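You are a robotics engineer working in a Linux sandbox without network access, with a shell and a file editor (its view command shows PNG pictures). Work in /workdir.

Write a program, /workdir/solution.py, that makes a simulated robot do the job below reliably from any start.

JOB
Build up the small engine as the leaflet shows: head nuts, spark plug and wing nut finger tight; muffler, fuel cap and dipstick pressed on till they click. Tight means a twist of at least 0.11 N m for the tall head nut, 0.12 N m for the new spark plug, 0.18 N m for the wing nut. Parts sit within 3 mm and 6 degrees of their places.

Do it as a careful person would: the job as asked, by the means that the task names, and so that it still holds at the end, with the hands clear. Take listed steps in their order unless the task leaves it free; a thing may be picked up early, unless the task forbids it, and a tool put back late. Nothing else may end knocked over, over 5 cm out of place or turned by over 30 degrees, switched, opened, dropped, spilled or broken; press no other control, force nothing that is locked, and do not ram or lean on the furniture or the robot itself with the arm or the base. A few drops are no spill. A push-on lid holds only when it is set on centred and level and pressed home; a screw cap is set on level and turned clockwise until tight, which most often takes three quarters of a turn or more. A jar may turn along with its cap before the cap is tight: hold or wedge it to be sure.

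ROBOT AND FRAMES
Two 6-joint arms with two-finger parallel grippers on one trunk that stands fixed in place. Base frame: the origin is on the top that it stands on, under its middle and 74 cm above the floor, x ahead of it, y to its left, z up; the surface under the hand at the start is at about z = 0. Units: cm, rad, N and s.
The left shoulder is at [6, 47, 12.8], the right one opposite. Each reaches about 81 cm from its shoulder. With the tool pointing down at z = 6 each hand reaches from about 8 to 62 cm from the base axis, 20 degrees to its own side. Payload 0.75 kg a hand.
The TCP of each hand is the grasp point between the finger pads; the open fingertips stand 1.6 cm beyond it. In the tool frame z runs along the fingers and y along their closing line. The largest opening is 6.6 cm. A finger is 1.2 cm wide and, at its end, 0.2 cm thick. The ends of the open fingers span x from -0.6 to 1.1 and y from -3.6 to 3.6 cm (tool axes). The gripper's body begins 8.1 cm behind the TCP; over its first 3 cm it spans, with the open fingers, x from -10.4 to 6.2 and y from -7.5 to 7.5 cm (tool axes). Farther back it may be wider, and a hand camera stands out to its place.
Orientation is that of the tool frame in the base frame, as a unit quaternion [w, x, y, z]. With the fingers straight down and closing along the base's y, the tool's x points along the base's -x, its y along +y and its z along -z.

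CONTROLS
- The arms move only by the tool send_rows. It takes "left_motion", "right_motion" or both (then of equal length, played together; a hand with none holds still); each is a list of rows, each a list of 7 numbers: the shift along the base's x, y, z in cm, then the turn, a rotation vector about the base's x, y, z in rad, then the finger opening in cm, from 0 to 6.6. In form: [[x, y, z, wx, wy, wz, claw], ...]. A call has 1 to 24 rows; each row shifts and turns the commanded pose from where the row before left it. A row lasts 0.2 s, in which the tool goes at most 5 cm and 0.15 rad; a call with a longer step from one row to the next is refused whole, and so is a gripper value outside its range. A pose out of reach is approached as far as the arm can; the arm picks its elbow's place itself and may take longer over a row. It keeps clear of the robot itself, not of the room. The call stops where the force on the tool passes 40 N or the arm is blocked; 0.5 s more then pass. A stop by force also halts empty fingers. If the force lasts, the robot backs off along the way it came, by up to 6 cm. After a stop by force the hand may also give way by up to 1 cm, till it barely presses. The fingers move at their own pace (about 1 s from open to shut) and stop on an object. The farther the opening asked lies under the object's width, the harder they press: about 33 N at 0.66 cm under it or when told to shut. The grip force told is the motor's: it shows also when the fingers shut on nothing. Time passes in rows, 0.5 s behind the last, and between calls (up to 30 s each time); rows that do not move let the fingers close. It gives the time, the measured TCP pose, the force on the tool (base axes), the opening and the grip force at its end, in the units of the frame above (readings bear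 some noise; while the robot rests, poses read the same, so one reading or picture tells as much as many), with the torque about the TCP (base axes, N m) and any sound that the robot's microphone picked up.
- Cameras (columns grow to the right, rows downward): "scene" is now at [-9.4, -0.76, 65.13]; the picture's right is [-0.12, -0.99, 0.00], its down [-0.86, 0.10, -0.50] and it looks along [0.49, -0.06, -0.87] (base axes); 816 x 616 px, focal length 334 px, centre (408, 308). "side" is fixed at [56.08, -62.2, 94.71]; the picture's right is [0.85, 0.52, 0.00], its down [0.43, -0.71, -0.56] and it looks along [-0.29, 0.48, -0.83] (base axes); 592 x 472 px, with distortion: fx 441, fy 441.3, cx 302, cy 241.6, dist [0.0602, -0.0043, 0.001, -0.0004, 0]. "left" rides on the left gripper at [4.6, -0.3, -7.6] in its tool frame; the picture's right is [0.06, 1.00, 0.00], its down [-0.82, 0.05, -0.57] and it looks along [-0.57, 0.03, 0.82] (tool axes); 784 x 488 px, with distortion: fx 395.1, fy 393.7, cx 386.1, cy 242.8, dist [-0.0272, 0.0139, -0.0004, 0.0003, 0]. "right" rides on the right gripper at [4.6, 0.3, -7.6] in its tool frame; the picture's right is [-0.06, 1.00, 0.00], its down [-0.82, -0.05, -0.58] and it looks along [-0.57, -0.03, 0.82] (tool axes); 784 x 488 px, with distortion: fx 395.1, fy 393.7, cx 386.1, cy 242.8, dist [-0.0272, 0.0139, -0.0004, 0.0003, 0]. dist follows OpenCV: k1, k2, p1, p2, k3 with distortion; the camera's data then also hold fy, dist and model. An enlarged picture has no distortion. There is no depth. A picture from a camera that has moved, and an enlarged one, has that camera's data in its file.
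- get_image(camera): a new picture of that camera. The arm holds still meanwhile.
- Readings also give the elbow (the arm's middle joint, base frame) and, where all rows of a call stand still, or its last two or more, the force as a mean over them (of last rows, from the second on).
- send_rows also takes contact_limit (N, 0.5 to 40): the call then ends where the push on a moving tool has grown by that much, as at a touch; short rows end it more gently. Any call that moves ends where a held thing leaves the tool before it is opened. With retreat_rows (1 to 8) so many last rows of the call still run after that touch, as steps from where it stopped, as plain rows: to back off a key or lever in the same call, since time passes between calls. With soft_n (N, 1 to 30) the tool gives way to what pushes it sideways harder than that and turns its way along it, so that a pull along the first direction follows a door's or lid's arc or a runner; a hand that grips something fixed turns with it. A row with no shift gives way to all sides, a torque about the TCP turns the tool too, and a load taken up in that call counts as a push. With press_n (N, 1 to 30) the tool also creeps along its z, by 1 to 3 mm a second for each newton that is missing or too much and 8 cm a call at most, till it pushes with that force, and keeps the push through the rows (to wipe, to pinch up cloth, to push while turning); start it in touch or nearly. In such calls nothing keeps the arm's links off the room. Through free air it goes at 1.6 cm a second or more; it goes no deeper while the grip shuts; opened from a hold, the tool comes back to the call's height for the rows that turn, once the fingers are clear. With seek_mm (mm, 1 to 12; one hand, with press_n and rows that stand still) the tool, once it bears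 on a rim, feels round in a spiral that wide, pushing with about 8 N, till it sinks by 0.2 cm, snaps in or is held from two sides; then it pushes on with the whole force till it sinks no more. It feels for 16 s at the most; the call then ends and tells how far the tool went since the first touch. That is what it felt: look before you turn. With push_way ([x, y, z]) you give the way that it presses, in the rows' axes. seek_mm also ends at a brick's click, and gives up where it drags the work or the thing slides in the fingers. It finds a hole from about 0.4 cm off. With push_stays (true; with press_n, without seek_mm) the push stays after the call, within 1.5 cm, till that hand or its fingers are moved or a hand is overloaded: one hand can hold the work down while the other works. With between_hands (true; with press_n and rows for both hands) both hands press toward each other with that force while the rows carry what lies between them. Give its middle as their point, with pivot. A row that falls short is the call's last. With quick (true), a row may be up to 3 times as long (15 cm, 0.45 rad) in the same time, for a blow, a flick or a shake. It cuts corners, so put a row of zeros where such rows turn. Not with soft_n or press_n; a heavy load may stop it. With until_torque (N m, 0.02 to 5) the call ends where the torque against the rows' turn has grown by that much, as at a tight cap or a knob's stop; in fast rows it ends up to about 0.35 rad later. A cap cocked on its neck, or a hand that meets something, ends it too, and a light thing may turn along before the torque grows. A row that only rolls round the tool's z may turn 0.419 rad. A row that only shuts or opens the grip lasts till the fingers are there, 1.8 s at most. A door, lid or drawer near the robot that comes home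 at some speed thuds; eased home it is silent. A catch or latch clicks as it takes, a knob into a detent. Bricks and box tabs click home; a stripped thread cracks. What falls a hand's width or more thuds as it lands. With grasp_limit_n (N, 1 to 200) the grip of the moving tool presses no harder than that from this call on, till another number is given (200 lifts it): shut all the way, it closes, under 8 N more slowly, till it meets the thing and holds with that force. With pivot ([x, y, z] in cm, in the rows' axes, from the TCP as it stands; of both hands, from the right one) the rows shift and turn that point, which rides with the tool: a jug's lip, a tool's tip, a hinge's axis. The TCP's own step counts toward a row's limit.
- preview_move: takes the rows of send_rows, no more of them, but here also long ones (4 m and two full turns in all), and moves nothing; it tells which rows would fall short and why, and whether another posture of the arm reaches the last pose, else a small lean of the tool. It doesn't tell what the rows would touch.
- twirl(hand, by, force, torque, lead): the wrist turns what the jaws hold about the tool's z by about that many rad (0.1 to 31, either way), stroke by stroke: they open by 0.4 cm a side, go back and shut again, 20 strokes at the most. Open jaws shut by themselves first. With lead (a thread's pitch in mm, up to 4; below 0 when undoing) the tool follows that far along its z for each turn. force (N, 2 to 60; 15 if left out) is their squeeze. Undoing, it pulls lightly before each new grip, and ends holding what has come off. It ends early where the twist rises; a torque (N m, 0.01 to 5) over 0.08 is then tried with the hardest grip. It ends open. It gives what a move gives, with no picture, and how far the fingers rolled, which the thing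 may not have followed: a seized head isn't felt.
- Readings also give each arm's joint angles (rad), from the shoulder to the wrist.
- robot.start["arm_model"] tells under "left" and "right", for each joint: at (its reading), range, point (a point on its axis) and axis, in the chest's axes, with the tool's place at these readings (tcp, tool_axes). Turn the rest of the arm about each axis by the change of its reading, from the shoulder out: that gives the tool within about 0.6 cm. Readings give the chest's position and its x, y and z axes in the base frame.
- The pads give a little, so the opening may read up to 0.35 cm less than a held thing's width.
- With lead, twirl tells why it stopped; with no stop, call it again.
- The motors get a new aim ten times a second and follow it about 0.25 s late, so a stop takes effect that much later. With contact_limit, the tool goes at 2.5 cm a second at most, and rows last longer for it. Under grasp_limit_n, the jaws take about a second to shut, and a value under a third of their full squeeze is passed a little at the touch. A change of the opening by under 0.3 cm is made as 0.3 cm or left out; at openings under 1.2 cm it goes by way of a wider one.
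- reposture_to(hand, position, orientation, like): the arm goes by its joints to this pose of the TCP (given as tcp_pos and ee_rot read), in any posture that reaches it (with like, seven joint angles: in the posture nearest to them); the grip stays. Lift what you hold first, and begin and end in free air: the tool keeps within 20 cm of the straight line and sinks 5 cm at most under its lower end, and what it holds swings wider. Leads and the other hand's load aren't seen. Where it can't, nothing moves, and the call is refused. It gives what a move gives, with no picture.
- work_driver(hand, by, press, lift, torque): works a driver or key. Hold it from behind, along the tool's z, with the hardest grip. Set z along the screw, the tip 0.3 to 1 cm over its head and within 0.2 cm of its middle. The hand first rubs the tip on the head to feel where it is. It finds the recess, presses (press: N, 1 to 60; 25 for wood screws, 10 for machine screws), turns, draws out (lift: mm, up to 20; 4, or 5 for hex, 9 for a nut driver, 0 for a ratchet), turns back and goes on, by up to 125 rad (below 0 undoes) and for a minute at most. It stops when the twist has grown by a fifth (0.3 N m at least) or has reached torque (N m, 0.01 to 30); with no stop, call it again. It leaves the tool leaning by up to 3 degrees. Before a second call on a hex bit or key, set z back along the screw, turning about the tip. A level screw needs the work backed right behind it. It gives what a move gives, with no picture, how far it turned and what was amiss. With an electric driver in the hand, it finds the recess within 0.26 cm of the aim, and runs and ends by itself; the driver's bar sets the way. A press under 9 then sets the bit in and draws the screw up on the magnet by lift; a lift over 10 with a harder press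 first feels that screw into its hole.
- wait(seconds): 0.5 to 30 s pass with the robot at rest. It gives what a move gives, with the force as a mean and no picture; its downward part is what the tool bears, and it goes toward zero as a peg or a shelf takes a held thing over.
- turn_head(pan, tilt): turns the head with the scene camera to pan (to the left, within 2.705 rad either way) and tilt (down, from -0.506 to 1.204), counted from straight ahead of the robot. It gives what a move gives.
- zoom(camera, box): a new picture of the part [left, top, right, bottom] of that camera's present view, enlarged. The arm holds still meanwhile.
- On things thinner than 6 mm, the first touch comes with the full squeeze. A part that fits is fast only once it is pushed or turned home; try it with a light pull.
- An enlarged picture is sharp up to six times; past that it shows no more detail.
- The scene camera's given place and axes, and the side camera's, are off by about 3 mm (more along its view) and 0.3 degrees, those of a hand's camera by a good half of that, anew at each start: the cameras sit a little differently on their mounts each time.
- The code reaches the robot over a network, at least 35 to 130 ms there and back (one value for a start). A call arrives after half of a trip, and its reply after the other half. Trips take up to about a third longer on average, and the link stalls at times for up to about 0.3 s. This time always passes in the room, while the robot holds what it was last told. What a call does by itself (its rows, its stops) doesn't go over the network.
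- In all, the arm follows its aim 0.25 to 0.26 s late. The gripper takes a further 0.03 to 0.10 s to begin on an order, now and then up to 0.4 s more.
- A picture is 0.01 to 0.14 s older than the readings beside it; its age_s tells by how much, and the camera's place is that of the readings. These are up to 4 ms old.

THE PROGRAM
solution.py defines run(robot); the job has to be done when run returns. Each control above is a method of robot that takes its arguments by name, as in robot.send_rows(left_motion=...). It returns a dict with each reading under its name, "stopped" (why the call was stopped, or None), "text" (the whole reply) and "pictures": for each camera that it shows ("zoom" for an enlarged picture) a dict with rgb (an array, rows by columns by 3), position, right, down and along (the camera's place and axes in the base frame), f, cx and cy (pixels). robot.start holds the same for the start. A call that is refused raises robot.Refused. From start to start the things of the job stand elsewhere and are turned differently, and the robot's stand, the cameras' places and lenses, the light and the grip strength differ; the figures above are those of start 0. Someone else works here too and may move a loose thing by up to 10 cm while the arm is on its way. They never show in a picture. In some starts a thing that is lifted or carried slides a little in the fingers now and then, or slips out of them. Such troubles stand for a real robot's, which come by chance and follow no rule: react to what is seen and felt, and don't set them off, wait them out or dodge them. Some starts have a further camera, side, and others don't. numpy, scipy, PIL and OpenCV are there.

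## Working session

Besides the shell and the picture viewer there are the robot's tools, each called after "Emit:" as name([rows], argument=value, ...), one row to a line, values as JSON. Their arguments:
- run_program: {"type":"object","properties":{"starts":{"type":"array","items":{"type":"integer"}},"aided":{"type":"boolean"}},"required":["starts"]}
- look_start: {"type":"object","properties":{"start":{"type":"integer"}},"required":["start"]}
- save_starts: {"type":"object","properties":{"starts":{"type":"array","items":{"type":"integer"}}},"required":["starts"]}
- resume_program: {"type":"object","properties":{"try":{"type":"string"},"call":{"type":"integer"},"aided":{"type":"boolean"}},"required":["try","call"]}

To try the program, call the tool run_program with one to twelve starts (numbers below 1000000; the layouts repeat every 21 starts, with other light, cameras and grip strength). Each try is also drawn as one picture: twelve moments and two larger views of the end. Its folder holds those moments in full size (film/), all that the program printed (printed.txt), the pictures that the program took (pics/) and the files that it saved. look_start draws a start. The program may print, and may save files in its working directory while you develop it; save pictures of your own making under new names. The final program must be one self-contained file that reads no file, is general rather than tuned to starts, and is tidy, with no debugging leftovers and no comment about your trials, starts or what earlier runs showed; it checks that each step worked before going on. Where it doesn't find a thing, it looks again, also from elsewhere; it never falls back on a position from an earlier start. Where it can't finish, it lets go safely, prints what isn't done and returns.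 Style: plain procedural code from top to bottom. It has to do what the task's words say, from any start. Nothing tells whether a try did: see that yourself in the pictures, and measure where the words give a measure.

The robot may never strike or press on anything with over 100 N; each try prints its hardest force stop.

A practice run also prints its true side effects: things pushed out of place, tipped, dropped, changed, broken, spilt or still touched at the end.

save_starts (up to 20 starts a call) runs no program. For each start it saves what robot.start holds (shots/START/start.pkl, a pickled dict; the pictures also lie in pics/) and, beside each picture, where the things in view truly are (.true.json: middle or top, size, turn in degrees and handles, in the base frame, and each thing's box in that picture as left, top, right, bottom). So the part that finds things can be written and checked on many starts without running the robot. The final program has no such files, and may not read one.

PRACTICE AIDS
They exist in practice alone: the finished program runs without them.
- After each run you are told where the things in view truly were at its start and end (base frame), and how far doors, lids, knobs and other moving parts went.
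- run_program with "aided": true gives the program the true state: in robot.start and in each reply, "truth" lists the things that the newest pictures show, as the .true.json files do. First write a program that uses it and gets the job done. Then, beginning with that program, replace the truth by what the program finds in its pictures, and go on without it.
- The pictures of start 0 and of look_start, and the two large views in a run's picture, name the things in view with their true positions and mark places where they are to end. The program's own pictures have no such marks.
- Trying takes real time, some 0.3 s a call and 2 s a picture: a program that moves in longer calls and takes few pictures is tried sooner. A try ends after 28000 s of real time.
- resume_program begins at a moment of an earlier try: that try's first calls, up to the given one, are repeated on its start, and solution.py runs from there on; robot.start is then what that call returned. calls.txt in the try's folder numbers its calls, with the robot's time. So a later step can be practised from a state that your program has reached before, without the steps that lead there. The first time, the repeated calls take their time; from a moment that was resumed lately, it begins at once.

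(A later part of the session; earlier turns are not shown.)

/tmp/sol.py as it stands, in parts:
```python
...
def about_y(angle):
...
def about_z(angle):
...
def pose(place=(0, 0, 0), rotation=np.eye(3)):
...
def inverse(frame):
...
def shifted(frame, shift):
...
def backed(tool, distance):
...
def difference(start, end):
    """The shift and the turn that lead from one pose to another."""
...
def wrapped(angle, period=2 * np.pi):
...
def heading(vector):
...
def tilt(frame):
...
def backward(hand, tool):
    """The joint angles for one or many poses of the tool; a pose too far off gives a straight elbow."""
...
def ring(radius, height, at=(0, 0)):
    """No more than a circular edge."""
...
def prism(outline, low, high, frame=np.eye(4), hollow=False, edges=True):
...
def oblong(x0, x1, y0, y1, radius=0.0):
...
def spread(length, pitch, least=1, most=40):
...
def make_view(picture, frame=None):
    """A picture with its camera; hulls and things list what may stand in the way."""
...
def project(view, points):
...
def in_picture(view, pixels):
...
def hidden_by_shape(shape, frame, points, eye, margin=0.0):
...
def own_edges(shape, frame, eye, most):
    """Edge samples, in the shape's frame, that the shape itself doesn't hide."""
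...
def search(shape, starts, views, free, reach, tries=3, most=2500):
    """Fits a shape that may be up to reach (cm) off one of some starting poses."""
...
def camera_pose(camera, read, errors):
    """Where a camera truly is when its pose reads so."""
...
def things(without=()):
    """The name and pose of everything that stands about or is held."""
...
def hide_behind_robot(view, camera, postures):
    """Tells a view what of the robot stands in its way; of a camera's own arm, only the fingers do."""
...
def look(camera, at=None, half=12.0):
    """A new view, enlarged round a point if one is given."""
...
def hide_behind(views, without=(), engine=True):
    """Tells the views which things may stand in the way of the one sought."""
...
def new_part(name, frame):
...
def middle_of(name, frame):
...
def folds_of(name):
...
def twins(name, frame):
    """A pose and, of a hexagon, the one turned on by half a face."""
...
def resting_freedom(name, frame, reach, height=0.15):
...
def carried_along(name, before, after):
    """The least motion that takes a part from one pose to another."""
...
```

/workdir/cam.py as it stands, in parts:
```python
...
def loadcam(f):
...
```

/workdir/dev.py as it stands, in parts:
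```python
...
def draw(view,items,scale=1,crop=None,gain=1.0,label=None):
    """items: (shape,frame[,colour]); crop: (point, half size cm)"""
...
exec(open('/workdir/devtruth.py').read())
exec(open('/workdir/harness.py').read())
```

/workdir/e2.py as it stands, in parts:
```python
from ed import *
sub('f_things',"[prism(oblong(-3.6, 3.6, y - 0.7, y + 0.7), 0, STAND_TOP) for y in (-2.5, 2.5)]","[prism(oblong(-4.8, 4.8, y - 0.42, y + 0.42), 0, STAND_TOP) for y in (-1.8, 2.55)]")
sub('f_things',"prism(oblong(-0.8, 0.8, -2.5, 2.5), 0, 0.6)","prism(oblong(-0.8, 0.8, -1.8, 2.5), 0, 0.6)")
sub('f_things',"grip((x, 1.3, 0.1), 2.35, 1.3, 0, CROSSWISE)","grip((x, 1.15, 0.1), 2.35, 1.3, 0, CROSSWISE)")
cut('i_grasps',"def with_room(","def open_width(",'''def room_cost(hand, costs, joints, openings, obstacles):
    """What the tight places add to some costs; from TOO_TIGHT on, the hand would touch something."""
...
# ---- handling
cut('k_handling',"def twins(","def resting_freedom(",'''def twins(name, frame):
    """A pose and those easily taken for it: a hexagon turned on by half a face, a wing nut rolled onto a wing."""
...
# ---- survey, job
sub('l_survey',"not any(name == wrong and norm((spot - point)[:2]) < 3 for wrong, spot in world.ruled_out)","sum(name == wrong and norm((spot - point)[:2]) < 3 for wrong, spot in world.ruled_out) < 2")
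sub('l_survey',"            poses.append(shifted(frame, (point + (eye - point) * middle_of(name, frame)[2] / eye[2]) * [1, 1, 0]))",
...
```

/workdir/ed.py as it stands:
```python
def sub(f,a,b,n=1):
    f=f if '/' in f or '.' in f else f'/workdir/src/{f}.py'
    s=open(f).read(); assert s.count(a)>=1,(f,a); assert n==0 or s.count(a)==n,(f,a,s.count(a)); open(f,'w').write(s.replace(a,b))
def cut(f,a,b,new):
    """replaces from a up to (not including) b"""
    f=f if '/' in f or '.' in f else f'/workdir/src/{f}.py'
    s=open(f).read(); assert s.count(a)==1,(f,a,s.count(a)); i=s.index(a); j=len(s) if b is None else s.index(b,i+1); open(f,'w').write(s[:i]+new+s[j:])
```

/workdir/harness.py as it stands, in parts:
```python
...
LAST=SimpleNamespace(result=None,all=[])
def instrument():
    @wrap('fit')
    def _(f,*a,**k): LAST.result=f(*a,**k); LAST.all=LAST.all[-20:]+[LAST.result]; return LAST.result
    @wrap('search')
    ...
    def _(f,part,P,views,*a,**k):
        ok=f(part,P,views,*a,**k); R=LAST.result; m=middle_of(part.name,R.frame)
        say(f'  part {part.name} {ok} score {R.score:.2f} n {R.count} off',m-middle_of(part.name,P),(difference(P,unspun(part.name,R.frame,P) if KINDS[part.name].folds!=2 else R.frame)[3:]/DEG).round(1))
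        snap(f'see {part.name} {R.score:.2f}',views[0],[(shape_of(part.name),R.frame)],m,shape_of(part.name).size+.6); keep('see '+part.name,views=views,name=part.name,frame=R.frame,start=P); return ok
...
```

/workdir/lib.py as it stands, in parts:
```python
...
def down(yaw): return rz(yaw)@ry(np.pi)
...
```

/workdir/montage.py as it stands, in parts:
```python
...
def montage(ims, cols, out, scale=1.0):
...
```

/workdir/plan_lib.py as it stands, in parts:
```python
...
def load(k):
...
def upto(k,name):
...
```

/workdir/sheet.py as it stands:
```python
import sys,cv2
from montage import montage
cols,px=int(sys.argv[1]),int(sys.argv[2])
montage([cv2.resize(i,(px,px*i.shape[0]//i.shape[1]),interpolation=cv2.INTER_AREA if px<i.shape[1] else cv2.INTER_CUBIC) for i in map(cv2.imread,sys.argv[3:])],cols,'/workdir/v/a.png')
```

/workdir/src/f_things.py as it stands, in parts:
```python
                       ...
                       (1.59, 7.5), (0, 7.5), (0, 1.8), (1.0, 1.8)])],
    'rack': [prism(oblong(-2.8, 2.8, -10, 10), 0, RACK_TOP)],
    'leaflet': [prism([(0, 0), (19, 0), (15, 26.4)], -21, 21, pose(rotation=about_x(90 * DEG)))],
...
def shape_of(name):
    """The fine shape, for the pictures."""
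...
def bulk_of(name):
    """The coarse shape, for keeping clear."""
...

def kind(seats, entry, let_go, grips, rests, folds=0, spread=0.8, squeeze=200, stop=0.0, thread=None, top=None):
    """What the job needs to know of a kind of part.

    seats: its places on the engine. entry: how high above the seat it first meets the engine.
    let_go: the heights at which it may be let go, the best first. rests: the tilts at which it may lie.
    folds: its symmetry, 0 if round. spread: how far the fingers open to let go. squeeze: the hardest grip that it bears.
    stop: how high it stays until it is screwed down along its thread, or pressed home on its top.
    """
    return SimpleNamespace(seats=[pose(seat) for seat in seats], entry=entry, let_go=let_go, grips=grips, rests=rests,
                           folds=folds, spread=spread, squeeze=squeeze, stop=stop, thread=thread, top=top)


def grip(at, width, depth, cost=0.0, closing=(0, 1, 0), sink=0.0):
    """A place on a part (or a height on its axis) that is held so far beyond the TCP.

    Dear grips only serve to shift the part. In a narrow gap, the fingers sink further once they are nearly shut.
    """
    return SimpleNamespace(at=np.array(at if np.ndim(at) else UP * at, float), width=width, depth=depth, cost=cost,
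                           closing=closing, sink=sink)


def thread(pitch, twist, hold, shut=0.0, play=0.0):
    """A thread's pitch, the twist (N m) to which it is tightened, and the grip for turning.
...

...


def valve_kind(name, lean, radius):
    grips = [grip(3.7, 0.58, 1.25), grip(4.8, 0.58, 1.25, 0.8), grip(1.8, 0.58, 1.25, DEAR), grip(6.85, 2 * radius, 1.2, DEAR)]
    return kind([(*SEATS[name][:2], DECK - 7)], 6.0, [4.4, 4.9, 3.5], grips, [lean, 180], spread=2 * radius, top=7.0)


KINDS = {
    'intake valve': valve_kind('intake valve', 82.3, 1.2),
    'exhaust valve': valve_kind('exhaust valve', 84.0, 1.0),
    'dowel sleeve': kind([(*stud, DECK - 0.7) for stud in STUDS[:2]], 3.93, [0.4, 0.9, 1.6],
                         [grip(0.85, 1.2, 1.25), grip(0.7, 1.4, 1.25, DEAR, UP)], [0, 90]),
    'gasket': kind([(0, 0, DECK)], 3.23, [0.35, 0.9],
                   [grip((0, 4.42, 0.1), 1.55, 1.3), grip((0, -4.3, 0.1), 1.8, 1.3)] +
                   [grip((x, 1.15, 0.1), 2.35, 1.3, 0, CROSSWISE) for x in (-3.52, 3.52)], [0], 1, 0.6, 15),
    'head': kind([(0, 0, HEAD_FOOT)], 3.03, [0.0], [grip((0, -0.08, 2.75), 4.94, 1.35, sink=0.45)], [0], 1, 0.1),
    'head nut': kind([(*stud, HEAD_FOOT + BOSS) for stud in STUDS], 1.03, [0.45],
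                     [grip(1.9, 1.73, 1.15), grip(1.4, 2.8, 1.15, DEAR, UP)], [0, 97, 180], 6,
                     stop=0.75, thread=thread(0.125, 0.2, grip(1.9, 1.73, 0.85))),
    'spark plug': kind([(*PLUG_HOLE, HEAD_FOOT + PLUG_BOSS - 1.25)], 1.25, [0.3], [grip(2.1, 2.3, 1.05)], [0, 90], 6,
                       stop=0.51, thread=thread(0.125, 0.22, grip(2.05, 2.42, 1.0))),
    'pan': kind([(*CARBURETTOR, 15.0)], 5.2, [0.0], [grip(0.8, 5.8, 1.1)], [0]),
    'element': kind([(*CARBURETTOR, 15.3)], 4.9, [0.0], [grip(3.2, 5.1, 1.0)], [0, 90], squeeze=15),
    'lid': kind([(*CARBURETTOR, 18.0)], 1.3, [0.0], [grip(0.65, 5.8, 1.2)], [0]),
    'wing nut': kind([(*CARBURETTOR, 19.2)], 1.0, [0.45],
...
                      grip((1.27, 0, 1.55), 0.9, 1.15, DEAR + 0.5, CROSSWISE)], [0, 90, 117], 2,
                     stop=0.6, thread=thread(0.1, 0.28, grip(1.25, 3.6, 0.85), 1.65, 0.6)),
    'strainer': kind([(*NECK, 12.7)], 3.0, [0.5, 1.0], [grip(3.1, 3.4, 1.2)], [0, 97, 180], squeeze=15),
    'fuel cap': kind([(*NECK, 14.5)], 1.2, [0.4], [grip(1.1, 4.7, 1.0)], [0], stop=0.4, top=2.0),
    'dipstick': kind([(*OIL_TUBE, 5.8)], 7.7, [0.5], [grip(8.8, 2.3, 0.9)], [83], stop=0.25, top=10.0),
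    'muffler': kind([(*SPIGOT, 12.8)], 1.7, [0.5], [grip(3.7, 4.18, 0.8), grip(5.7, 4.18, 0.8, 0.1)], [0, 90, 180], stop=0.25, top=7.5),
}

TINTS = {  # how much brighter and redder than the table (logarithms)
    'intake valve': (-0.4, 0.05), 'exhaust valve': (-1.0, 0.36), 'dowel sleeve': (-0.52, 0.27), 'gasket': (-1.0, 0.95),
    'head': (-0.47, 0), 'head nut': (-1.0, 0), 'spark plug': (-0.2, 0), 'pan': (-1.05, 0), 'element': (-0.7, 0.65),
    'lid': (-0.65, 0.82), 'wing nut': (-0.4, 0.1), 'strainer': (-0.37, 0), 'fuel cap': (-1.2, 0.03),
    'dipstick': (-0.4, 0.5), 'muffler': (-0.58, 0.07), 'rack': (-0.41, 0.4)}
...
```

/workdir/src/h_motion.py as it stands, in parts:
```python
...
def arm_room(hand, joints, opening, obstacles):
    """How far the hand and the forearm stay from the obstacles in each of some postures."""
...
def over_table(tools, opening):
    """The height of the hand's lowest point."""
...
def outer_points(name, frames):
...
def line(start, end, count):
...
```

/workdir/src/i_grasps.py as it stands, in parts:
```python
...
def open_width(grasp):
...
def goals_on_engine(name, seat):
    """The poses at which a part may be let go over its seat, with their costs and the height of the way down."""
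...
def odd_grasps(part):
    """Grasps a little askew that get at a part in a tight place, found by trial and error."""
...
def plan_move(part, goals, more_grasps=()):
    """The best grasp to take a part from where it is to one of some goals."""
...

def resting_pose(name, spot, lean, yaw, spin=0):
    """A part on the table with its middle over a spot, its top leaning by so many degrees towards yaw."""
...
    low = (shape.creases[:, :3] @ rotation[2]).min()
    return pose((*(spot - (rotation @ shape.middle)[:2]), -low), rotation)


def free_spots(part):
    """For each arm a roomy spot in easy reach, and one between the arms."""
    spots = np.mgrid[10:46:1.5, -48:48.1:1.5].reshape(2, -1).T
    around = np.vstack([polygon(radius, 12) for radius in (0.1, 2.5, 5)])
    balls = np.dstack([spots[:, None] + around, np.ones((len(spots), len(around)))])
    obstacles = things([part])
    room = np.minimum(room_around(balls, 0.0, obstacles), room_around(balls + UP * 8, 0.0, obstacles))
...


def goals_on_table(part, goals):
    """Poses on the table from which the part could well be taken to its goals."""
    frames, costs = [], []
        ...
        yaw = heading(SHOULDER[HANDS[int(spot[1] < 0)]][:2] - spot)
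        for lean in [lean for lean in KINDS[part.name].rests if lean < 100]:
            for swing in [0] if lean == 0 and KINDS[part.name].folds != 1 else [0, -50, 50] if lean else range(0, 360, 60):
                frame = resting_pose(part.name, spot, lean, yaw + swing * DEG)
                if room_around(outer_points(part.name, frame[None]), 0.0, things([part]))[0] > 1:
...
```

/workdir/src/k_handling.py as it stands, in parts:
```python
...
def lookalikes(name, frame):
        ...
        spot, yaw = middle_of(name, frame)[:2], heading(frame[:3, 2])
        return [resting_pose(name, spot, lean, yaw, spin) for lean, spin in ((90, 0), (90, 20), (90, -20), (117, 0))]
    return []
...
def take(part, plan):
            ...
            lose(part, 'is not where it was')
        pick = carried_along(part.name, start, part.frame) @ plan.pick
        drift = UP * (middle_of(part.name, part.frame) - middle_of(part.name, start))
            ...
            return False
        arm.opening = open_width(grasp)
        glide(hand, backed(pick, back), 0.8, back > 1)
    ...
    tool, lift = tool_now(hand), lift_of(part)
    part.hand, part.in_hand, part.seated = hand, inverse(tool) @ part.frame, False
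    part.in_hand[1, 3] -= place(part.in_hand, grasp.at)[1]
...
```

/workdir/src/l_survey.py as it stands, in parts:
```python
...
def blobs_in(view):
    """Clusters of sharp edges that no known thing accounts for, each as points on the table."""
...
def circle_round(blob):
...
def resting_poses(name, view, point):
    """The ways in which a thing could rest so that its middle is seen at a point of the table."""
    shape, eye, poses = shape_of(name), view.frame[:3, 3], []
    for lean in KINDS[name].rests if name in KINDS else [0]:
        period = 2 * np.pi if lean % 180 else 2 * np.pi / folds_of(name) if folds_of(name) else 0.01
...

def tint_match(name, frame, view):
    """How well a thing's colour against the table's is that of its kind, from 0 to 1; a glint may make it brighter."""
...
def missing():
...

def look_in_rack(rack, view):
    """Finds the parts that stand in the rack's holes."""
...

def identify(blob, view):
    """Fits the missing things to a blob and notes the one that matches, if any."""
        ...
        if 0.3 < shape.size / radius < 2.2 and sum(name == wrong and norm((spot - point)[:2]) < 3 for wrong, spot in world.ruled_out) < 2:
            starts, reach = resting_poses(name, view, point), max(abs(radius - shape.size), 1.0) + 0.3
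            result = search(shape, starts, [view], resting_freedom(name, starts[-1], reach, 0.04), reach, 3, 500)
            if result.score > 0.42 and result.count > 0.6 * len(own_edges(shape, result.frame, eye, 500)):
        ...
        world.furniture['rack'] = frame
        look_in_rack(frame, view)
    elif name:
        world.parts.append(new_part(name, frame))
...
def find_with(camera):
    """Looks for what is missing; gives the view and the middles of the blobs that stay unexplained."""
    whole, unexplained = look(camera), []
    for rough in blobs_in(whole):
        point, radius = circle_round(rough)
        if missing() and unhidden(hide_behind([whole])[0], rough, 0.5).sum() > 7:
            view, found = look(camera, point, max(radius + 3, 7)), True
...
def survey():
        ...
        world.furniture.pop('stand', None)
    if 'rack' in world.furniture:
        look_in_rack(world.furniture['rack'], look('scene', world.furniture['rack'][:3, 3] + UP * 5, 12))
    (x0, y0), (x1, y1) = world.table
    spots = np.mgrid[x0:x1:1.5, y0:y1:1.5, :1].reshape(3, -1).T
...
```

```bash
cd /workdir && rm -f v/a.png; cat > t_b.py <<'E'
from plan_lib import *
for run in ('032','033'):
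    W=pickle.load(open(sorted(glob.glob(f'runs/{run}_start2/ck_*.pkl'),key=lambda f:int(f.split('_')[-1][:-4]))[0],'rb')); vars(world).update(W)
    print({k:(v[:3,3].round(1),round(heading(v[:3,0])/DEG)) for k,v in world.furniture.items()},[(p.name,p.frame[:3,3]) for p in world.parts if p.name in RACK_FEET])
ims=[]; R=world.furniture['rack']
for f in sorted(glob.glob('runs/033_start2/pics/0[45]*_zoom.png')):
    c=loadcam(f[:-4])
    if c['position'][2]<60: continue
    v=make_view(c); v.frame=camera_pose('scene',v.frame,world.errors); v.camera='scene'
    if in_picture(v,project(v,R[:3,3])): print(f); ims.append(draw(v,[(shape_of('rack'),R)],crop=(R[:3,3],16,600)))
montage(ims[:2],2,'v/a.png')
E
python3 t_b.py
```

```text
{'leaflet': (array([ 50.8, -29.1,   0.2]), -2), 'stand': (array([41.6, 24.2, -0. ]), -90), 'rack': (array([ 45.3, -20.9,  -0. ]), -179)} []
{'leaflet': (array([ 50.9, -29.1,   0.1]), -2), 'stand': (array([41.5, 24.2,  0. ]), -90), 'rack': (array([ 45.3, -20.8,  -0. ]), -179)} []
runs/033_start2/pics/048_zoom.png
```

View /workdir/v/a.png

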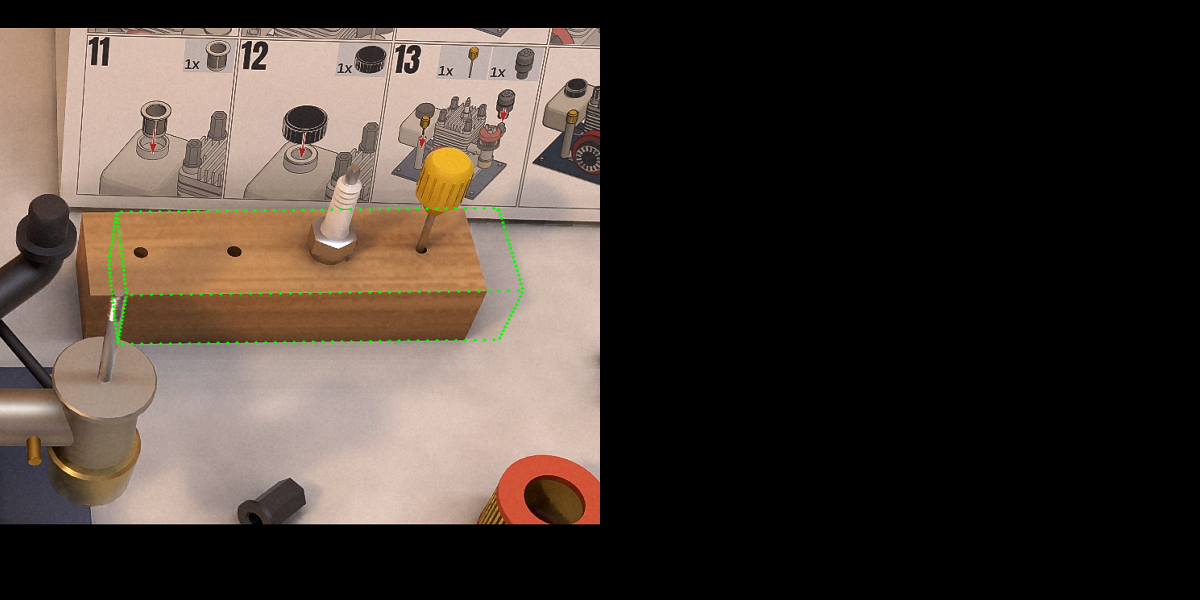

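```bash
cd /workdir && python3 - <<'E'
from ed import *
sub('f_things',"    'rack': [prism(oblong(-2.8, 2.8, -10, 10), 0, RACK_TOP)],","    'rack': [prism(oblong(-2.8, 2.8, -10, 10), 0, RACK_TOP)] + [ring(0.35, RACK_TOP, (0, y)) for y in RACK_HOLES],")
sub('l_survey',"max(abs(radius - shape.size), 1.0) + 0.3\n","max(abs(radius - shape.size), 1.0) + max(0.25 * shape.size, 0.3)\n")
cut('l_survey',"def look_in_rack(","def identify(",'''def look_in_rack(camera):
    """Finds the parts that stand in the rack's holes."""
    names, rack = sorted(set(missing()) & set(RACK_FEET)), world.furniture.get('rack')
    if not names or rack is None:
        return
    view = look(camera, rack[:3, 3] + UP * 5, 12)
    del world.furniture['rack']
    result = search(shape_of('rack'), [rack], hide_behind([view]), resting_freedom('rack', rack, 2, 0.04), 4)
    world.furniture['rack'] = rack = result.frame if result.score > 0.5 and result.count > 150 else rack
    for name in names:
        hide_behind([view])
        starts = [rack @ pose((0, hole, RACK_FEET[name])) for hole in RACK_HOLES]
        result = max((search(shape_of(name), twins(name, start), [view], resting_freedom(name, start, 0.3), 0.5) for start in starts),
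                     key=lambda found: found.score * (found.count > 40))
        if result.score > 0.4 and result.count > 40:
            world.parts.append(new_part(name, result.frame))


''')
sub('l_survey',"        look_in_rack(frame, view)\n","        look_in_rack(view.camera)\n")
sub('l_survey','''    whole, unexplained = look(camera), []
''','''    whole, unexplained = look(camera), []
    if 'rack' in world.furniture and in_picture(whole, project(whole, world.furniture['rack'][:3, 3])):
        look_in_rack(camera)
''')
sub('l_survey','''    if 'rack' in world.furniture:
        look_in_rack(world.furniture['rack'], look('scene', world.furniture['rack'][:3, 3] + UP * 5, 12))
''','')
sub('f_things',"[0, 90, 117], 2,","[0, 117, 90], 2,")
sub('f_things',"rests: the tilts at which it may lie.","rests: the tilts at which it may lie;\n    it is set down at the first two.")
sub('i_grasps',"[lean for lean in KINDS[part.name].rests if lean < 100]","KINDS[part.name].rests[:2]")
sub('harness.py',"        ok=f(part,P,views,*a,**k); R=LAST.result; m=","        LAST.all=[]; ok=f(part,P,views,*a,**k); R=([r for r in LAST.all if r.frame is part.frame] or [LAST.result])[0]; m=")
sub('harness.py',"LAST.all[-20:]","LAST.all[-200:]")
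E
cat > t_b.py <<'E'
from plan_lib import *
W=pickle.load(open(sorted(glob.glob(f'runs/033_start2/ck_*.pkl'),key=lambda f:int(f.split('_')[-1][:-4]))[0],'rb')); vars(world).update(W)
v=make_view(loadcam('runs/033_start2/pics/048_zoom')); v.frame=camera_pose('scene',v.frame,world.errors); v.camera='scene'
import dev; dev.look=lambda *a: v
R=world.furniture['rack']; look_in_rack('scene'); print(world.furniture['rack'][:3,3],[(p.name,p.frame[:3,3]) for p in world.parts if p.name in RACK_FEET])
del world.furniture['rack']; world.parts=[p for p in world.parts if p.name not in RACK_FEET]; dev.look_in_rack=lambda c:0
b=blobs_in(v)[0]; print(circle_round(b),identify(b,v),world.furniture['rack'][:3,3])
for k in (8,11,14,18):
    p=upto(k,'wing nut'); g=goals_on_engine(p.name,p.seat); T=goals_on_table(p,g); b=plan_move(p,T,odd_grasps(p)); print(k,np.unique(T.costs.round(1)),b.cost,b.grasp.at,T.costs[b.goal],tilt(T.frames[b.goal])/DEG)
E
python3 t_b.py; (python3 t_survey.py 0 1 2 3 4 > /tmp/s1 2>&1 &  python3 t_survey.py 5 6 7 8 9 > /tmp/s2 2>&1; wait; cat /tmp/s1 /tmp/s2 | cut -c1-200)
```

```text
[ 45.29 -19.03  -0.03] [('dipstick', array([ 45.48, -26.27,   0.3 ])), ('spark plug', array([ 45.36, -21.46,   2.76]))]
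(array([ 46.5, -21.6,   0. ]), np.float64(10.139033484509264)) True [ 45.29 -19.03  -0.02]
8 [0.4 0.5 0.8 2.7 3.  3.2 3.3 3.7 4.  inf] 4.381066817432853 [1.27 0.   1.55] 0.4715579831657165 0.0
11 [0.5 0.6 2.7 2.8 3.  3.5 3.6 inf] 6.135545702809332 [0.   0.45 0.46] 2.681276977080841 117.0
14 [0.4 0.5 0.7 2.7 2.8 3.  3.4 3.5 3.6 inf] 5.285153901072091 [0.   0.   1.25] 2.72260895458512 117.0
18 [0.3 0.4 0.8 2.7 3.2 3.4 3.5 3.6 3.7 inf] 4.1250355413809014 [1.27 0.   1.55] 0.31668658808253075 8.537736462515939e-07
0 19s 24 pics 16 missing ['exhaust valve', 'pan', 'fuel cap'] extra ('dipstick', array([ 44., -37.])) ('muffler', array([48., 41.])) off [ 0.2   0.38 -0.02] [0.13 0.13 0.09] unexpl [[35.0, 23.0], [53.
1 24s 21 pics 17 missing ['head nut'] extra ('dipstick', array([ 46., -39.])) ('fuel cap', array([18., 17.])) off [ 0.15 -0.13 -0.02] [0.14 0.15 0.1 ] unexpl [[52.0, 24.0], [52.0, -19.0]] right [ 43. 
2 27s 26 pics 17 missing ['dowel sleeve', 'gasket'] extra ('dipstick', array([ 46., -26.])) ('fuel cap', array([26., 41.])) off [-0.    0.32 -0.01] [0.23 0.12 0.09] unexpl [[42.0, 26.0], [45.0, 42.0]]
3 27s 25 pics 17 missing ['head nut', 'fuel cap'] extra ('muffler', array([42., 40.])) ('dipstick', array([ 46., -36.])) off [-0.22 -0.5  -0.02] [0.17 0.15 0.09] unexpl [[41.0, 39.0], [49.0, 13.0], [4
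4 28s 23 pics 16 missing ['intake valve', 'head nut'] extra ('dowel sleeve', array([34., 27.])) ('dipstick', array([ 47., -29.])) ('muffler', array([55., 26.])) ('fuel cap', array([31., 45.])) off [ 0
5 21s 23 pics 18 missing ['intake valve'] extra ('dipstick', array([ 36., -42.])) ('muffler', array([27., 21.])) ('fuel cap', array([58.,  2.])) off [ 0.11  0.25 -0.02] [0.11 0.11 0.09] unexpl [[23.0,
6 27s 23 pics 17 missing ['exhaust valve', 'head nut'] extra ('muffler', array([24., 39.])) ('dipstick', array([ 41., -34.])) ('fuel cap', array([46., 18.])) off [-0.25  0.21 -0.02] [0.07 0.09 0.08] u
7 26s 24 pics 15 missing ['dowel sleeve', 'head nut', 'element', 'fuel cap'] extra ('dipstick', array([ 37., -30.])) ('muffler', array([12., 29.])) off [-0.13  0.31 -0.03] [0.28 0.13 0.1 ] unexpl [[49
8 30s 24 pics 15 missing ['exhaust valve', 'head nut', 'element', 'wing nut'] extra ('dipstick', array([ 44., -47.])) ('muffler', array([47., 39.])) ('fuel cap', array([9., 3.])) off [-0.56 -0.12 -0.0
9 26s 19 pics 19 missing [] extra ('dipstick', array([ 45., -28.])) ('muffler', array([31., 32.])) ('fuel cap', array([40., 41.])) off [-0.34  0.05 -0.02] [0.09 0.09 0.09] unexpl [] left [45. 17. 20.]
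```

```bash
cd /workdir && export SKIP='engine \|^    \|^  File\|preview\|blob\|found with\|checkpoint\|survey:'; ./lg 033_start9 40 130 | head -50; ./lg 033_start18 312 326; grep "found with\|blob" runs/033_start18/log.txt | head -8
```

```text
[101|137s] STEP pull head nut
[101|137s] plan head nut at [22.3 0.9 1.1] 4.20 right lean 60 [0. 0. 1.9] [1.3 0.3 2.1 -1.2 0.2 1.1] [0.8 0.7 0.9 1. 1.3 1.7]
[101|137s] plan head nut at [22.3 0.9 1.1] 4.02 right lean 88 [0. 0. 1.4] [1.4 0.5 1.6 -0.6 1. 1.8] [1.2 0.1 2.3 -0. 0.6 0.5]
[103|146s] part head nut 0.77 n 212 off [0.09 0.08 -0.04] [0. -0. 0.2]
[110|152s] settle 6 calls [-0. 0.02 0.02] 0.1
[111|152s] part head nut 0.78 n 425 off [0.1 0.1 -0.05] [0. -0. 0.2]
[116|157s] settle 4 calls [-0.01 -0.05 -0.02] 0.3
[117|157s] part head nut 0.78 n 635 off [0.11 0.12 -0.07] [0.2 -0.1 0.3]
[122|162s] settle 4 calls [0.01 0.04 0.45] 0.37
[122|162s] TROUBLE the fingers do not get down to the head nut ['bring:229', 'take:162']
[124|169s] STEP pull head nut
[124|169s] plan head nut at [22.4 1.1 1.] inf
[124|169s] plan head nut at [22.4 1.1 1.] 4.12 right lean 90 [0. 0. 1.4] [1.4 0.6 1.6 -0.6 1. 1.7] [1.2 0.1 2.3 -0.1 0.6 0.5]
[127|179s] part head nut 0.61 n 158 off [-0.16 -0.07 0.13] [-0.4 0.1 0.2]
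[128|181s] settle 0 calls [0.07 -0.01 -0.] 0.28
[129|181s] part head nut 0.64 n 331 off [-0.16 -0.09 0.13] [-0.7 0.2 -0.4]
[312|310s] part wing nut 0.43 n 226 off [0.31 0.56 -0.14] [25.5 9.2 -6.7]
[313|310s] plan wing nut at [20.7 -24.2 0.7] 2.69 right lean 75 [0. 0. 1.25] [0.7 -0. 2.4 0.4 0.8 -1.3] [0.6 0.6 1.3 1.2 1.9 1.2]
[316|317s] part wing nut 0.37 n 208 off [-0.03 0.22 0.02] [27.7 -1.7 -9.4]
[318|320s] settle 1 calls [-0.02 0. -0.07] 0.14
[319|320s] part wing nut 0.34 n 426 off [-0.02 0.09 0.1] [27.6 0.7 -5.4]
[322|323s] settle 2 calls [-0.03 0.03 -0.07] 0.16
[323|323s] part wing nut 0.33 n 659 off [-0.01 0.02 0.11] [27. 2. -9.]
[325|326s] settle 1 calls [0.05 0.02 0.39] 0.46
[325|326s] TROUBLE the fingers do not get down to the wing nut ['bring:229', 'take:162']
[326|330s] STEP pull wing nut
[326|330s] plan wing nut at [20.6 -24.2 0.7] inf
[61|71s]  found with scene missing ['wing nut']
[70|111s]  found with left missing ['wing nut']
[78|120s]  found with right missing ['wing nut']
[85|126s]   blob right [47. 22.] 186 None
[86|126s]   blob right [36. 32.] 67 None
[87|126s]  found with right missing ['wing nut']
[96|137s]   blob left [41. 11.] 50 None
[100|137s]  found with left missing ['wing nut']
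```

```bash
cd /workdir && cat rawlog.py; python3 rawlog.py 033_start18 320 326 right | cut -c1-220; python3 rawlog.py 033_start9 113 123 right | cut -c1-220; rm -f v/a.png; python3 sheet.py 4 400 runs/033_start18/ov/031[69]* runs/033_start18/ov/0323* runs/033_start9/ov/0117*
```

```text
import pickle,sys,numpy as np
np.set_printoptions(precision=2,suppress=True,linewidth=200)
L=pickle.load(open(f'/workdir/runs/{sys.argv[1]}/log.pkl','rb')); a,b=int(sys.argv[2]),int(sys.argv[3]); h=sys.argv[4]
for n,name,k,r in L:
    if a<=n<=b and h+'_tcp_pos' in r:
        m=k.get(h+'_motion'); s=np.array(m)[:,:3].sum(0) if m else ''
        print(n,name[:6],len(m) if m else '',s,'->',r[h+'_tcp_pos'],'q',r[h+'_joint angles'],'F',r[h+'_ft_force'],r[h+'_wrist_torque'],(r['stopped'] or '')[:60],[x for x in r if 'reach' in x or 'hear' in x])
320 send_r 3 [-0.69  0.39 -1.99] -> [21.29, -25.66, 2.49] q [0.714, 0.017, 0.0, 2.342, 0.391, 0.929, -1.306] F [1.5, -0.3, 4.6] [-0.08, 0.06, 0.1]  []
321 repost   -> [21.28, -25.64, 2.47] q [0.714, 0.019, 0.0, 2.342, 0.394, 0.929, -1.311] F [2.6, 3.6, -3.9] [-0.06, 0.12, 0.04]  []
322 repost   -> [21.34, -25.68, 2.47] q [0.71, 0.019, 0.0, 2.342, 0.394, 0.929, -1.311] F [1.8, 3.1, -4.6] [0.01, -0.07, -0.05]  []
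324 send_r 2 [-0.74  0.23 -1.25] -> [21.35, -25.61, 2.04] q [0.716, 0.024, 0.0, 2.354, 0.401, 0.901, -1.311] F [1.1, -3.5, 18.3] [-0.36, -0.13, -0.08]  []
325 repost   -> [21.14, -25.48, 2.1] q [0.723, 0.023, 0.0, 2.354, 0.401, 0.902, -1.3] F [5.5, 4.4, -2.6] [0.02, -0.01, 0.04]  []
326 send_r 20 [ -1.12 -22.48  27.55] -> [19.98, -47.5, 29.37] q [0.009, -0.749, 0.0, 1.963, -0.031, 1.831, -0.026] F [0.4, 0.5, -5.1] [0.08, -0.07, 0.13]  []
113 repost   -> [21.6, -2.22, 2.41] q [1.323, 0.304, 0.0, 2.087, -1.21, 0.225, 1.117] F [-2.3, -7.7, 3.9] [-0.1, -0.05, -0.12]  []
114 repost   -> [21.62, -2.16, 2.49] q [1.323, 0.304, 0.0, 2.082, -1.182, 0.227, 1.091] F [-0.3, -0.8, -0.2] [-0.01, -0.06, 0.0]  []
115 repost   -> [21.69, -2.13, 2.49] q [1.323, 0.304, 0.0, 2.084, -1.203, 0.227, 1.115] F [0.0, 1.1, 3.0] [-0.01, 0.01, 0.04]  []
116 repost   -> [21.7, -2.26, 2.41] q [1.323, 0.304, 0.0, 2.084, -1.182, 0.23, 1.089] F [-0.1, 3.1, -2.1] [0.1, 0.06, 0.05]  []
118 send_r 2 [ 0.37  0.79 -0.76] -> [21.75, -1.77, 2.17] q [1.321, 0.319, 0.0, 2.072, -1.22, 0.218, 1.124] F [-5.6, -13.7, 10.7] [-0.22, 0.1, 0.0]  []
119 repost   -> [21.76, -1.72, 2.17] q [1.319, 0.321, 0.0, 2.072, -1.222, 0.216, 1.124] F [-5.9, -12.5, 11.6] [-0.22, 0.05, -0.04]  []
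120 repost   -> [21.81, -1.63, 2.16] q [1.319, 0.323, 0.0, 2.07, -1.241, 0.215, 1.152] F [-7.2, -17.8, 13.2] [-0.09, 0.35, 0.23]  []
121 repost   -> [21.94, -1.69, 2.31] q [1.316, 0.319, 0.0, 2.065, -1.173, 0.22, 1.079] F [0.1, 2.3, -5.3] [0.05, 0.02, 0.03]  []
122 repost   -> [22.02, -1.73, 2.24] q [1.316, 0.321, 0.0, 2.068, -1.222, 0.22, 1.122] F [-0.4, 1.4, 2.7] [-0.05, -0.04, -0.02]  []
123 send_r 24 [  4.46 -39.54  26.22] -> [26.75, -40.96, 28.58] q [0.333, -0.604, 0.0, 1.936, -0.052, 1.578, 0.061] F [3.5, 3.2, 3.6] [0.0, -0.14, -0.07]  []
```

View /workdir/v/a.png

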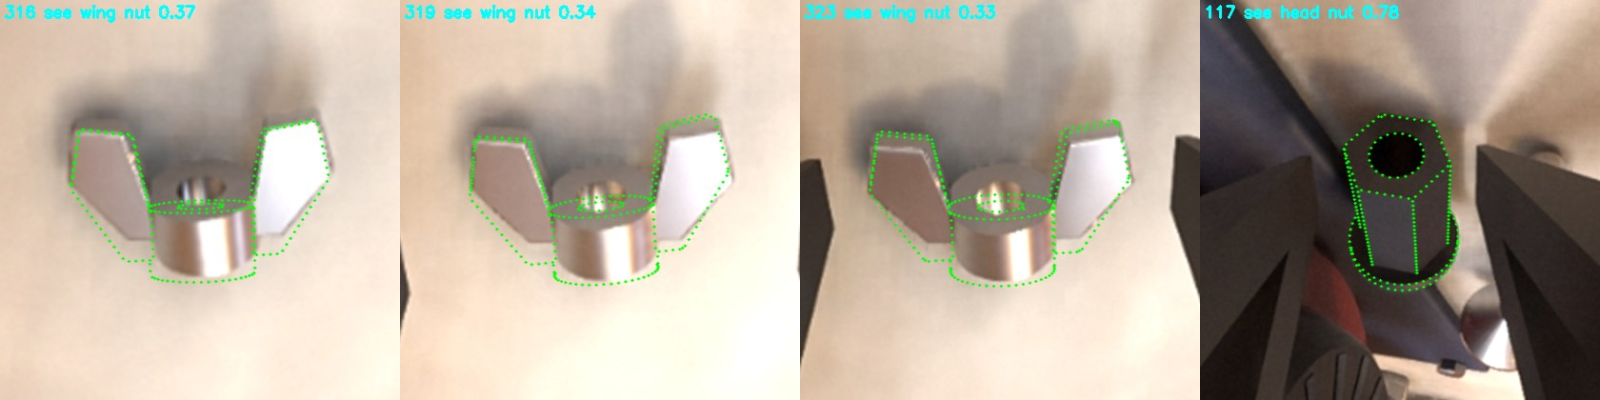

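```bash
cd /workdir && python3 - <<'E'
from ed import *
cut('f_things','def kind(','def grip(','''def kind(seats, entry, let_go, grips, rests, perches=(), folds=0, spread=0.8, squeeze=200, stop=0.0, thread=None, top=None):
    """What the job needs to know of a kind of part.

    seats: its places on the engine. entry: how high above the seat it first meets the engine.
    let_go: the heights at which it may be let go, the best first.
    rests: the tilts and spins at which it may be set down. perches: others at which it may be found.
    folds: its symmetry, 0 if round. spread: how far the fingers open to let go. squeeze: the hardest grip that it bears.
    stop: how high it stays until it is screwed down along its thread, or pressed home on its top.
    """
    return SimpleNamespace(seats=[pose(seat) for seat in seats], entry=entry, let_go=let_go, grips=grips, rests=rests,
                           poses=[*rests, *perches], folds=folds, spread=spread, squeeze=squeeze, stop=stop, thread=thread, top=top)


''')
cut('f_things','DEAR, CROSSWISE =','TINTS =','''DEAR, CROSSWISE = 1.0, (1, 0, 0)
UPRIGHT, LYING, UPSIDE_DOWN = (0, 0), (90, 0), (180, 0)


def valve_kind(name, lean, radius):
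    grips = [grip(3.7, 0.58, 1.25), grip(4.8, 0.58, 1.25, 0.8), grip(1.8, 0.58, 1.25, DEAR), grip(6.85, 2 * radius, 1.2, DEAR)]
    return kind([(*SEATS[name][:2], DECK - 7)], 6.0, [4.4, 4.9, 3.5], grips, [(lean, 0)], [UPSIDE_DOWN], spread=2 * radius, top=7.0)


KINDS = {  # in the leaflet's order
    'intake valve': valve_kind('intake valve', 82.3, 1.2),
    'exhaust valve': valve_kind('exhaust valve', 84.0, 1.0),
    'dowel sleeve': kind([(*stud, DECK - 0.7) for stud in STUDS[:2]], 3.93, [0.4, 0.9, 1.6],
                         [grip(0.85, 1.2, 1.25), grip(0.7, 1.4, 1.25, DEAR, UP)], [UPRIGHT, LYING]),
    'gasket': kind([(0, 0, DECK)], 3.23, [0.35, 0.9],
                   [grip((0, 4.42, 0.1), 1.55, 1.3), grip((0, -4.3, 0.1), 1.8, 1.3)] +
                   [grip((x, 1.15, 0.1), 2.35, 1.3, 0, CROSSWISE) for x in (-3.52, 3.52)],
                   [UPRIGHT], folds=1, spread=0.6, squeeze=15),
    'head': kind([(0, 0, HEAD_FOOT)], 3.03, [0.0], [grip((0, -0.08, 2.75), 4.94, 1.35, sink=0.45)], [UPRIGHT], folds=1, spread=0.1),
    'head nut': kind([(*stud, HEAD_FOOT + BOSS) for stud in STUDS], 1.03, [0.45],
                     [grip(1.9, 1.73, 1.15), grip(1.4, 2.8, 1.15, DEAR, UP)], [UPRIGHT, (97, 0)], [UPSIDE_DOWN],
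                     folds=6, stop=0.75, thread=thread(0.125, 0.2, grip(1.9, 1.73, 0.85))),
    'spark plug': kind([(*PLUG_HOLE, HEAD_FOOT + PLUG_BOSS - 1.25)], 1.25, [0.3], [grip(2.1, 2.3, 1.05)], [LYING], [UPRIGHT],
                       folds=6, stop=0.51, thread=thread(0.125, 0.22, grip(2.05, 2.42, 1.0))),
    'pan': kind([(*CARBURETTOR, 15.0)], 5.2, [0.0], [grip(0.8, 5.8, 1.1)], [UPRIGHT]),
    'element': kind([(*CARBURETTOR, 15.3)], 4.9, [0.0], [grip(3.2, 5.1, 1.0)], [UPRIGHT], [LYING], squeeze=15),
    'lid': kind([(*CARBURETTOR, 18.0)], 1.3, [0.0], [grip(0.65, 5.8, 1.2)], [UPRIGHT]),
    'wing nut': kind([(*CARBURETTOR, 19.2)], 1.0, [0.45],
                     [grip(1.25, 3.54, 1.15, 0, CROSSWISE), grip((0, 0.45, 0.46), 0.92, 1.25, DEAR, UP),
                      grip((1.27, 0, 1.55), 0.9, 1.15, DEAR + 0.5, CROSSWISE)], [UPRIGHT, (90, 20), (90, -20), (117, 0)], [LYING],
                     folds=2, stop=0.6, thread=thread(0.1, 0.28, grip(1.25, 3.6, 0.85), 1.65, 0.6)),
    'strainer': kind([(*NECK, 12.7)], 3.0, [0.5, 1.0], [grip(3.1, 3.4, 1.2)], [UPRIGHT, (97, 0)], [UPSIDE_DOWN], squeeze=15),
    'fuel cap': kind([(*NECK, 14.5)], 1.2, [0.4], [grip(1.1, 4.7, 1.0)], [UPRIGHT], stop=0.4, top=2.0),
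    'dipstick': kind([(*OIL_TUBE, 5.8)], 7.7, [0.5], [grip(8.8, 2.3, 0.9)], [(83, 0)], stop=0.25, top=10.0),
    'muffler': kind([(*SPIGOT, 12.8)], 1.7, [0.5], [grip(3.7, 4.18, 0.8), grip(5.7, 4.18, 0.8, 0.1)],
                    [UPRIGHT, LYING], [UPSIDE_DOWN], stop=0.25, top=7.5),
}

''')
cut('i_grasps','def resting_pose(','def free_spots(','''def resting_pose(name, spot, yaw, lean, spin):
    """A part on the table with its middle over a spot, its top leaning by so many degrees towards yaw."""
    shape, rotation = shape_of(name), about_z(yaw) @ about_y(lean * DEG) @ about_z((90 + spin) * DEG)
    low = (shape.creases[:, :3] @ rotation[2]).min()
    return pose((*(spot - (rotation @ shape.middle)[:2]), -low), rotation)


''')
sub('i_grasps',"        for lean in KINDS[part.name].rests[:2]:","        for lean, spin in KINDS[part.name].rests:")
sub('i_grasps',"resting_pose(part.name, spot, lean, yaw + swing * DEG)","resting_pose(part.name, spot, yaw + swing * DEG, lean, spin)")
cut('l_survey',"    for lean in KINDS[name].rests if","def tint_match",'''    for lean, spin in KINDS[name].poses if name in KINDS else [UPRIGHT]:
        period = 2 * np.pi if lean % 180 else 2 * np.pi / folds_of(name) if folds_of(name) else 0.01
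        for yaw in period * spread(period * shape.size, 0.45, 1, 48):
            frame = shifted(resting_pose(name, np.zeros(2), yaw, lean, spin), UP * STAND_TOP * (name == 'gasket'))
            poses.append(shifted(frame, (point + (eye - point) * middle_of(name, frame)[2] / eye[2]) * [1, 1, 0]))
    return poses


''')
sub('k_handling',"[resting_pose(name, spot, lean, yaw, spin) for lean, spin in ((90, 0), (90, 20), (90, -20), (117, 0))]","[resting_pose(name, spot, yaw, lean, spin) for lean, spin in KINDS[name].poses if lean]")
cut('k_handling',"        pick = carried_along(part.name, start, part.frame) @ plan.pick","        arm.opening = open_width(grasp)",'''        seen = part.frame
        drift = UP * wrapped(np.diff(outer_points(part.name, np.array([start, seen]))[..., 2].min(1)), STAND_TOP)
        part.frame = shifted(seen, -drift)
        pick = carried_along(part.name, start, part.frame) @ plan.pick
        pick = shifted(pick, UP * max(-over_table(pick, open_width(grasp)), 0))
        if norm(difference(plan.pick, pick)[2:] * [0.25, 1, 1, 1]) > 0.2:
            world.tried.pop()
            return False
        if back > 1 and arm_room(hand, backward(hand, line(backed(pick, 4), pick, 4)), open_width(grasp), things([part])).min() < -0.1:
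            return False
        pick = shifted(pick, drift)
''')
sub('k_handling',"hand, inverse(tool) @ part.frame, False","hand, inverse(tool) @ seen, False")
E
cat > t_b.py <<'E'
from plan_lib import *
for k in (8,11,14,18):
    p=upto(k,'wing nut'); g=goals_on_engine(p.name,p.seat); t=time.time(); T=goals_on_table(p,g); b=plan_move(p,T,odd_grasps(p)); print(k,np.unique(T.costs.round(1)),b.cost,b.grasp.at,T.costs[b.goal],tilt(T.frames[b.goal])/DEG,time.time()-t)
    p.frame=resting_pose(p.name,middle_of(p.name,p.frame)[:2],heading(p.frame[:3,2]),90,20); b=plan_move(p,T,odd_grasps(p)); print('  rolled',b.cost,b.cost<99 and (b.grasp.at,T.costs[b.goal],tilt(T.frames[b.goal])/DEG))
    p.frame=resting_pose(p.name,middle_of(p.name,p.frame)[:2],heading(p.frame[:3,2]),90,-20); b=plan_move(p,T,odd_grasps(p)); print('  rolled',b.cost,b.cost<99 and (b.grasp.at,T.costs[b.goal],tilt(T.frames[b.goal])/DEG))
W=pickle.load(open(sorted(glob.glob('runs/033_start18/ck_*.pkl'),key=lambda f:int(f.split('_')[-1][:-4]))[0],'rb')); vars(world).update(W)
n='wing nut'; m=np.array([5.5,-35,.8])
for f in sorted(glob.glob('runs/033_start18/pics/*_zoom.png')):
    c=loadcam(f[:-4])
    if c['position'][2]<60: continue
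    v=make_view(c); v.frame=camera_pose('scene',v.frame,world.errors); v.camera='scene'
    if not in_picture(v,project(v,m)): continue
    hide_behind_robot(v,'scene',{h:REST_POSTURE for h in HANDS})
    for b in blobs_in(v):
        c,r=circle_round(b)
        if norm(c-m)<3:
            sh=shape_of(n); st=resting_poses(n,v,c); reach=max(abs(r-sh.size),1)+.5
            R=search(sh,st,[v],resting_freedom(n,st[-1],reach,.04),reach,3,500)
            print(f,len(b),R.score,R.count,len(own_edges(sh,R.frame,v.frame[:3,3],500)),hidden_by_shape(bulk_of(n),R.frame,b,v.frame[:3,3],.3).mean(),tint_match(n,R.frame,v),middle_of(n,R.frame),tilt(R.frame)/DEG)
E
python3 t_b.py
```

```text
8 [0.4 0.5 0.8 2.7 3.  3.2 3.3 3.7 4.  inf] 4.381066817432853 [1.27 0.   1.55] 0.4715579831657165 0.0 4.790068864822388
  rolled 4.13833217677313 (array([0.  , 0.  , 1.25]), np.float64(0.4715579831657165), np.float64(0.0))
  rolled 5.97704440806443 (array([0.  , 0.45, 0.46]), np.float64(2.728014741559806), np.float64(117.0))
11 [0.5 0.6 2.7 2.8 3.  3.5 3.6 inf] 6.135545702809332 [0.   0.45 0.46] 2.681276977080841 117.0 4.562360048294067
  rolled 5.408131950097023 (array([1.27, 0.  , 1.55]), np.float64(0.5145144016933937), np.float64(0.0))
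  rolled inf False
14 [0.4 0.5 0.7 2.7 2.8 3.  3.4 3.5 3.6 inf] 5.285153901072091 [0.   0.   1.25] 2.72260895458512 117.0 4.425016641616821
  rolled 5.437454805357349 (array([1.27, 0.  , 1.55]), np.float64(0.35475344538575154), np.float64(0.0))
  rolled 4.774102046447782 (array([1.27, 0.  , 1.55]), np.float64(0.35475344538575154), np.float64(0.0))
18 [0.3 0.4 0.8 2.7 3.2 3.4 3.5 3.6 3.7 inf] 4.1250355413809014 [1.27 0.   1.55] 0.31668658808253075 8.537736462515939e-07 3.2648165225982666
  rolled inf False
  rolled 5.566235559674799 (array([1.27, 0.  , 1.55]), np.float64(0.31668658808253075), np.float64(8.537736462515939e-07))
runs/033_start18/pics/067_zoom.png 93 0.597330484857956 229 250 0.7849462365591398 0.71731126 [  5.49 -35.33   0.74] 89.54882611406254
runs/033_start18/pics/206_zoom.png 95 0.593160877882634 229 250 0.7578947368421053 0.71914214 [  5.49 -35.33   0.74] 89.6332450881493
```

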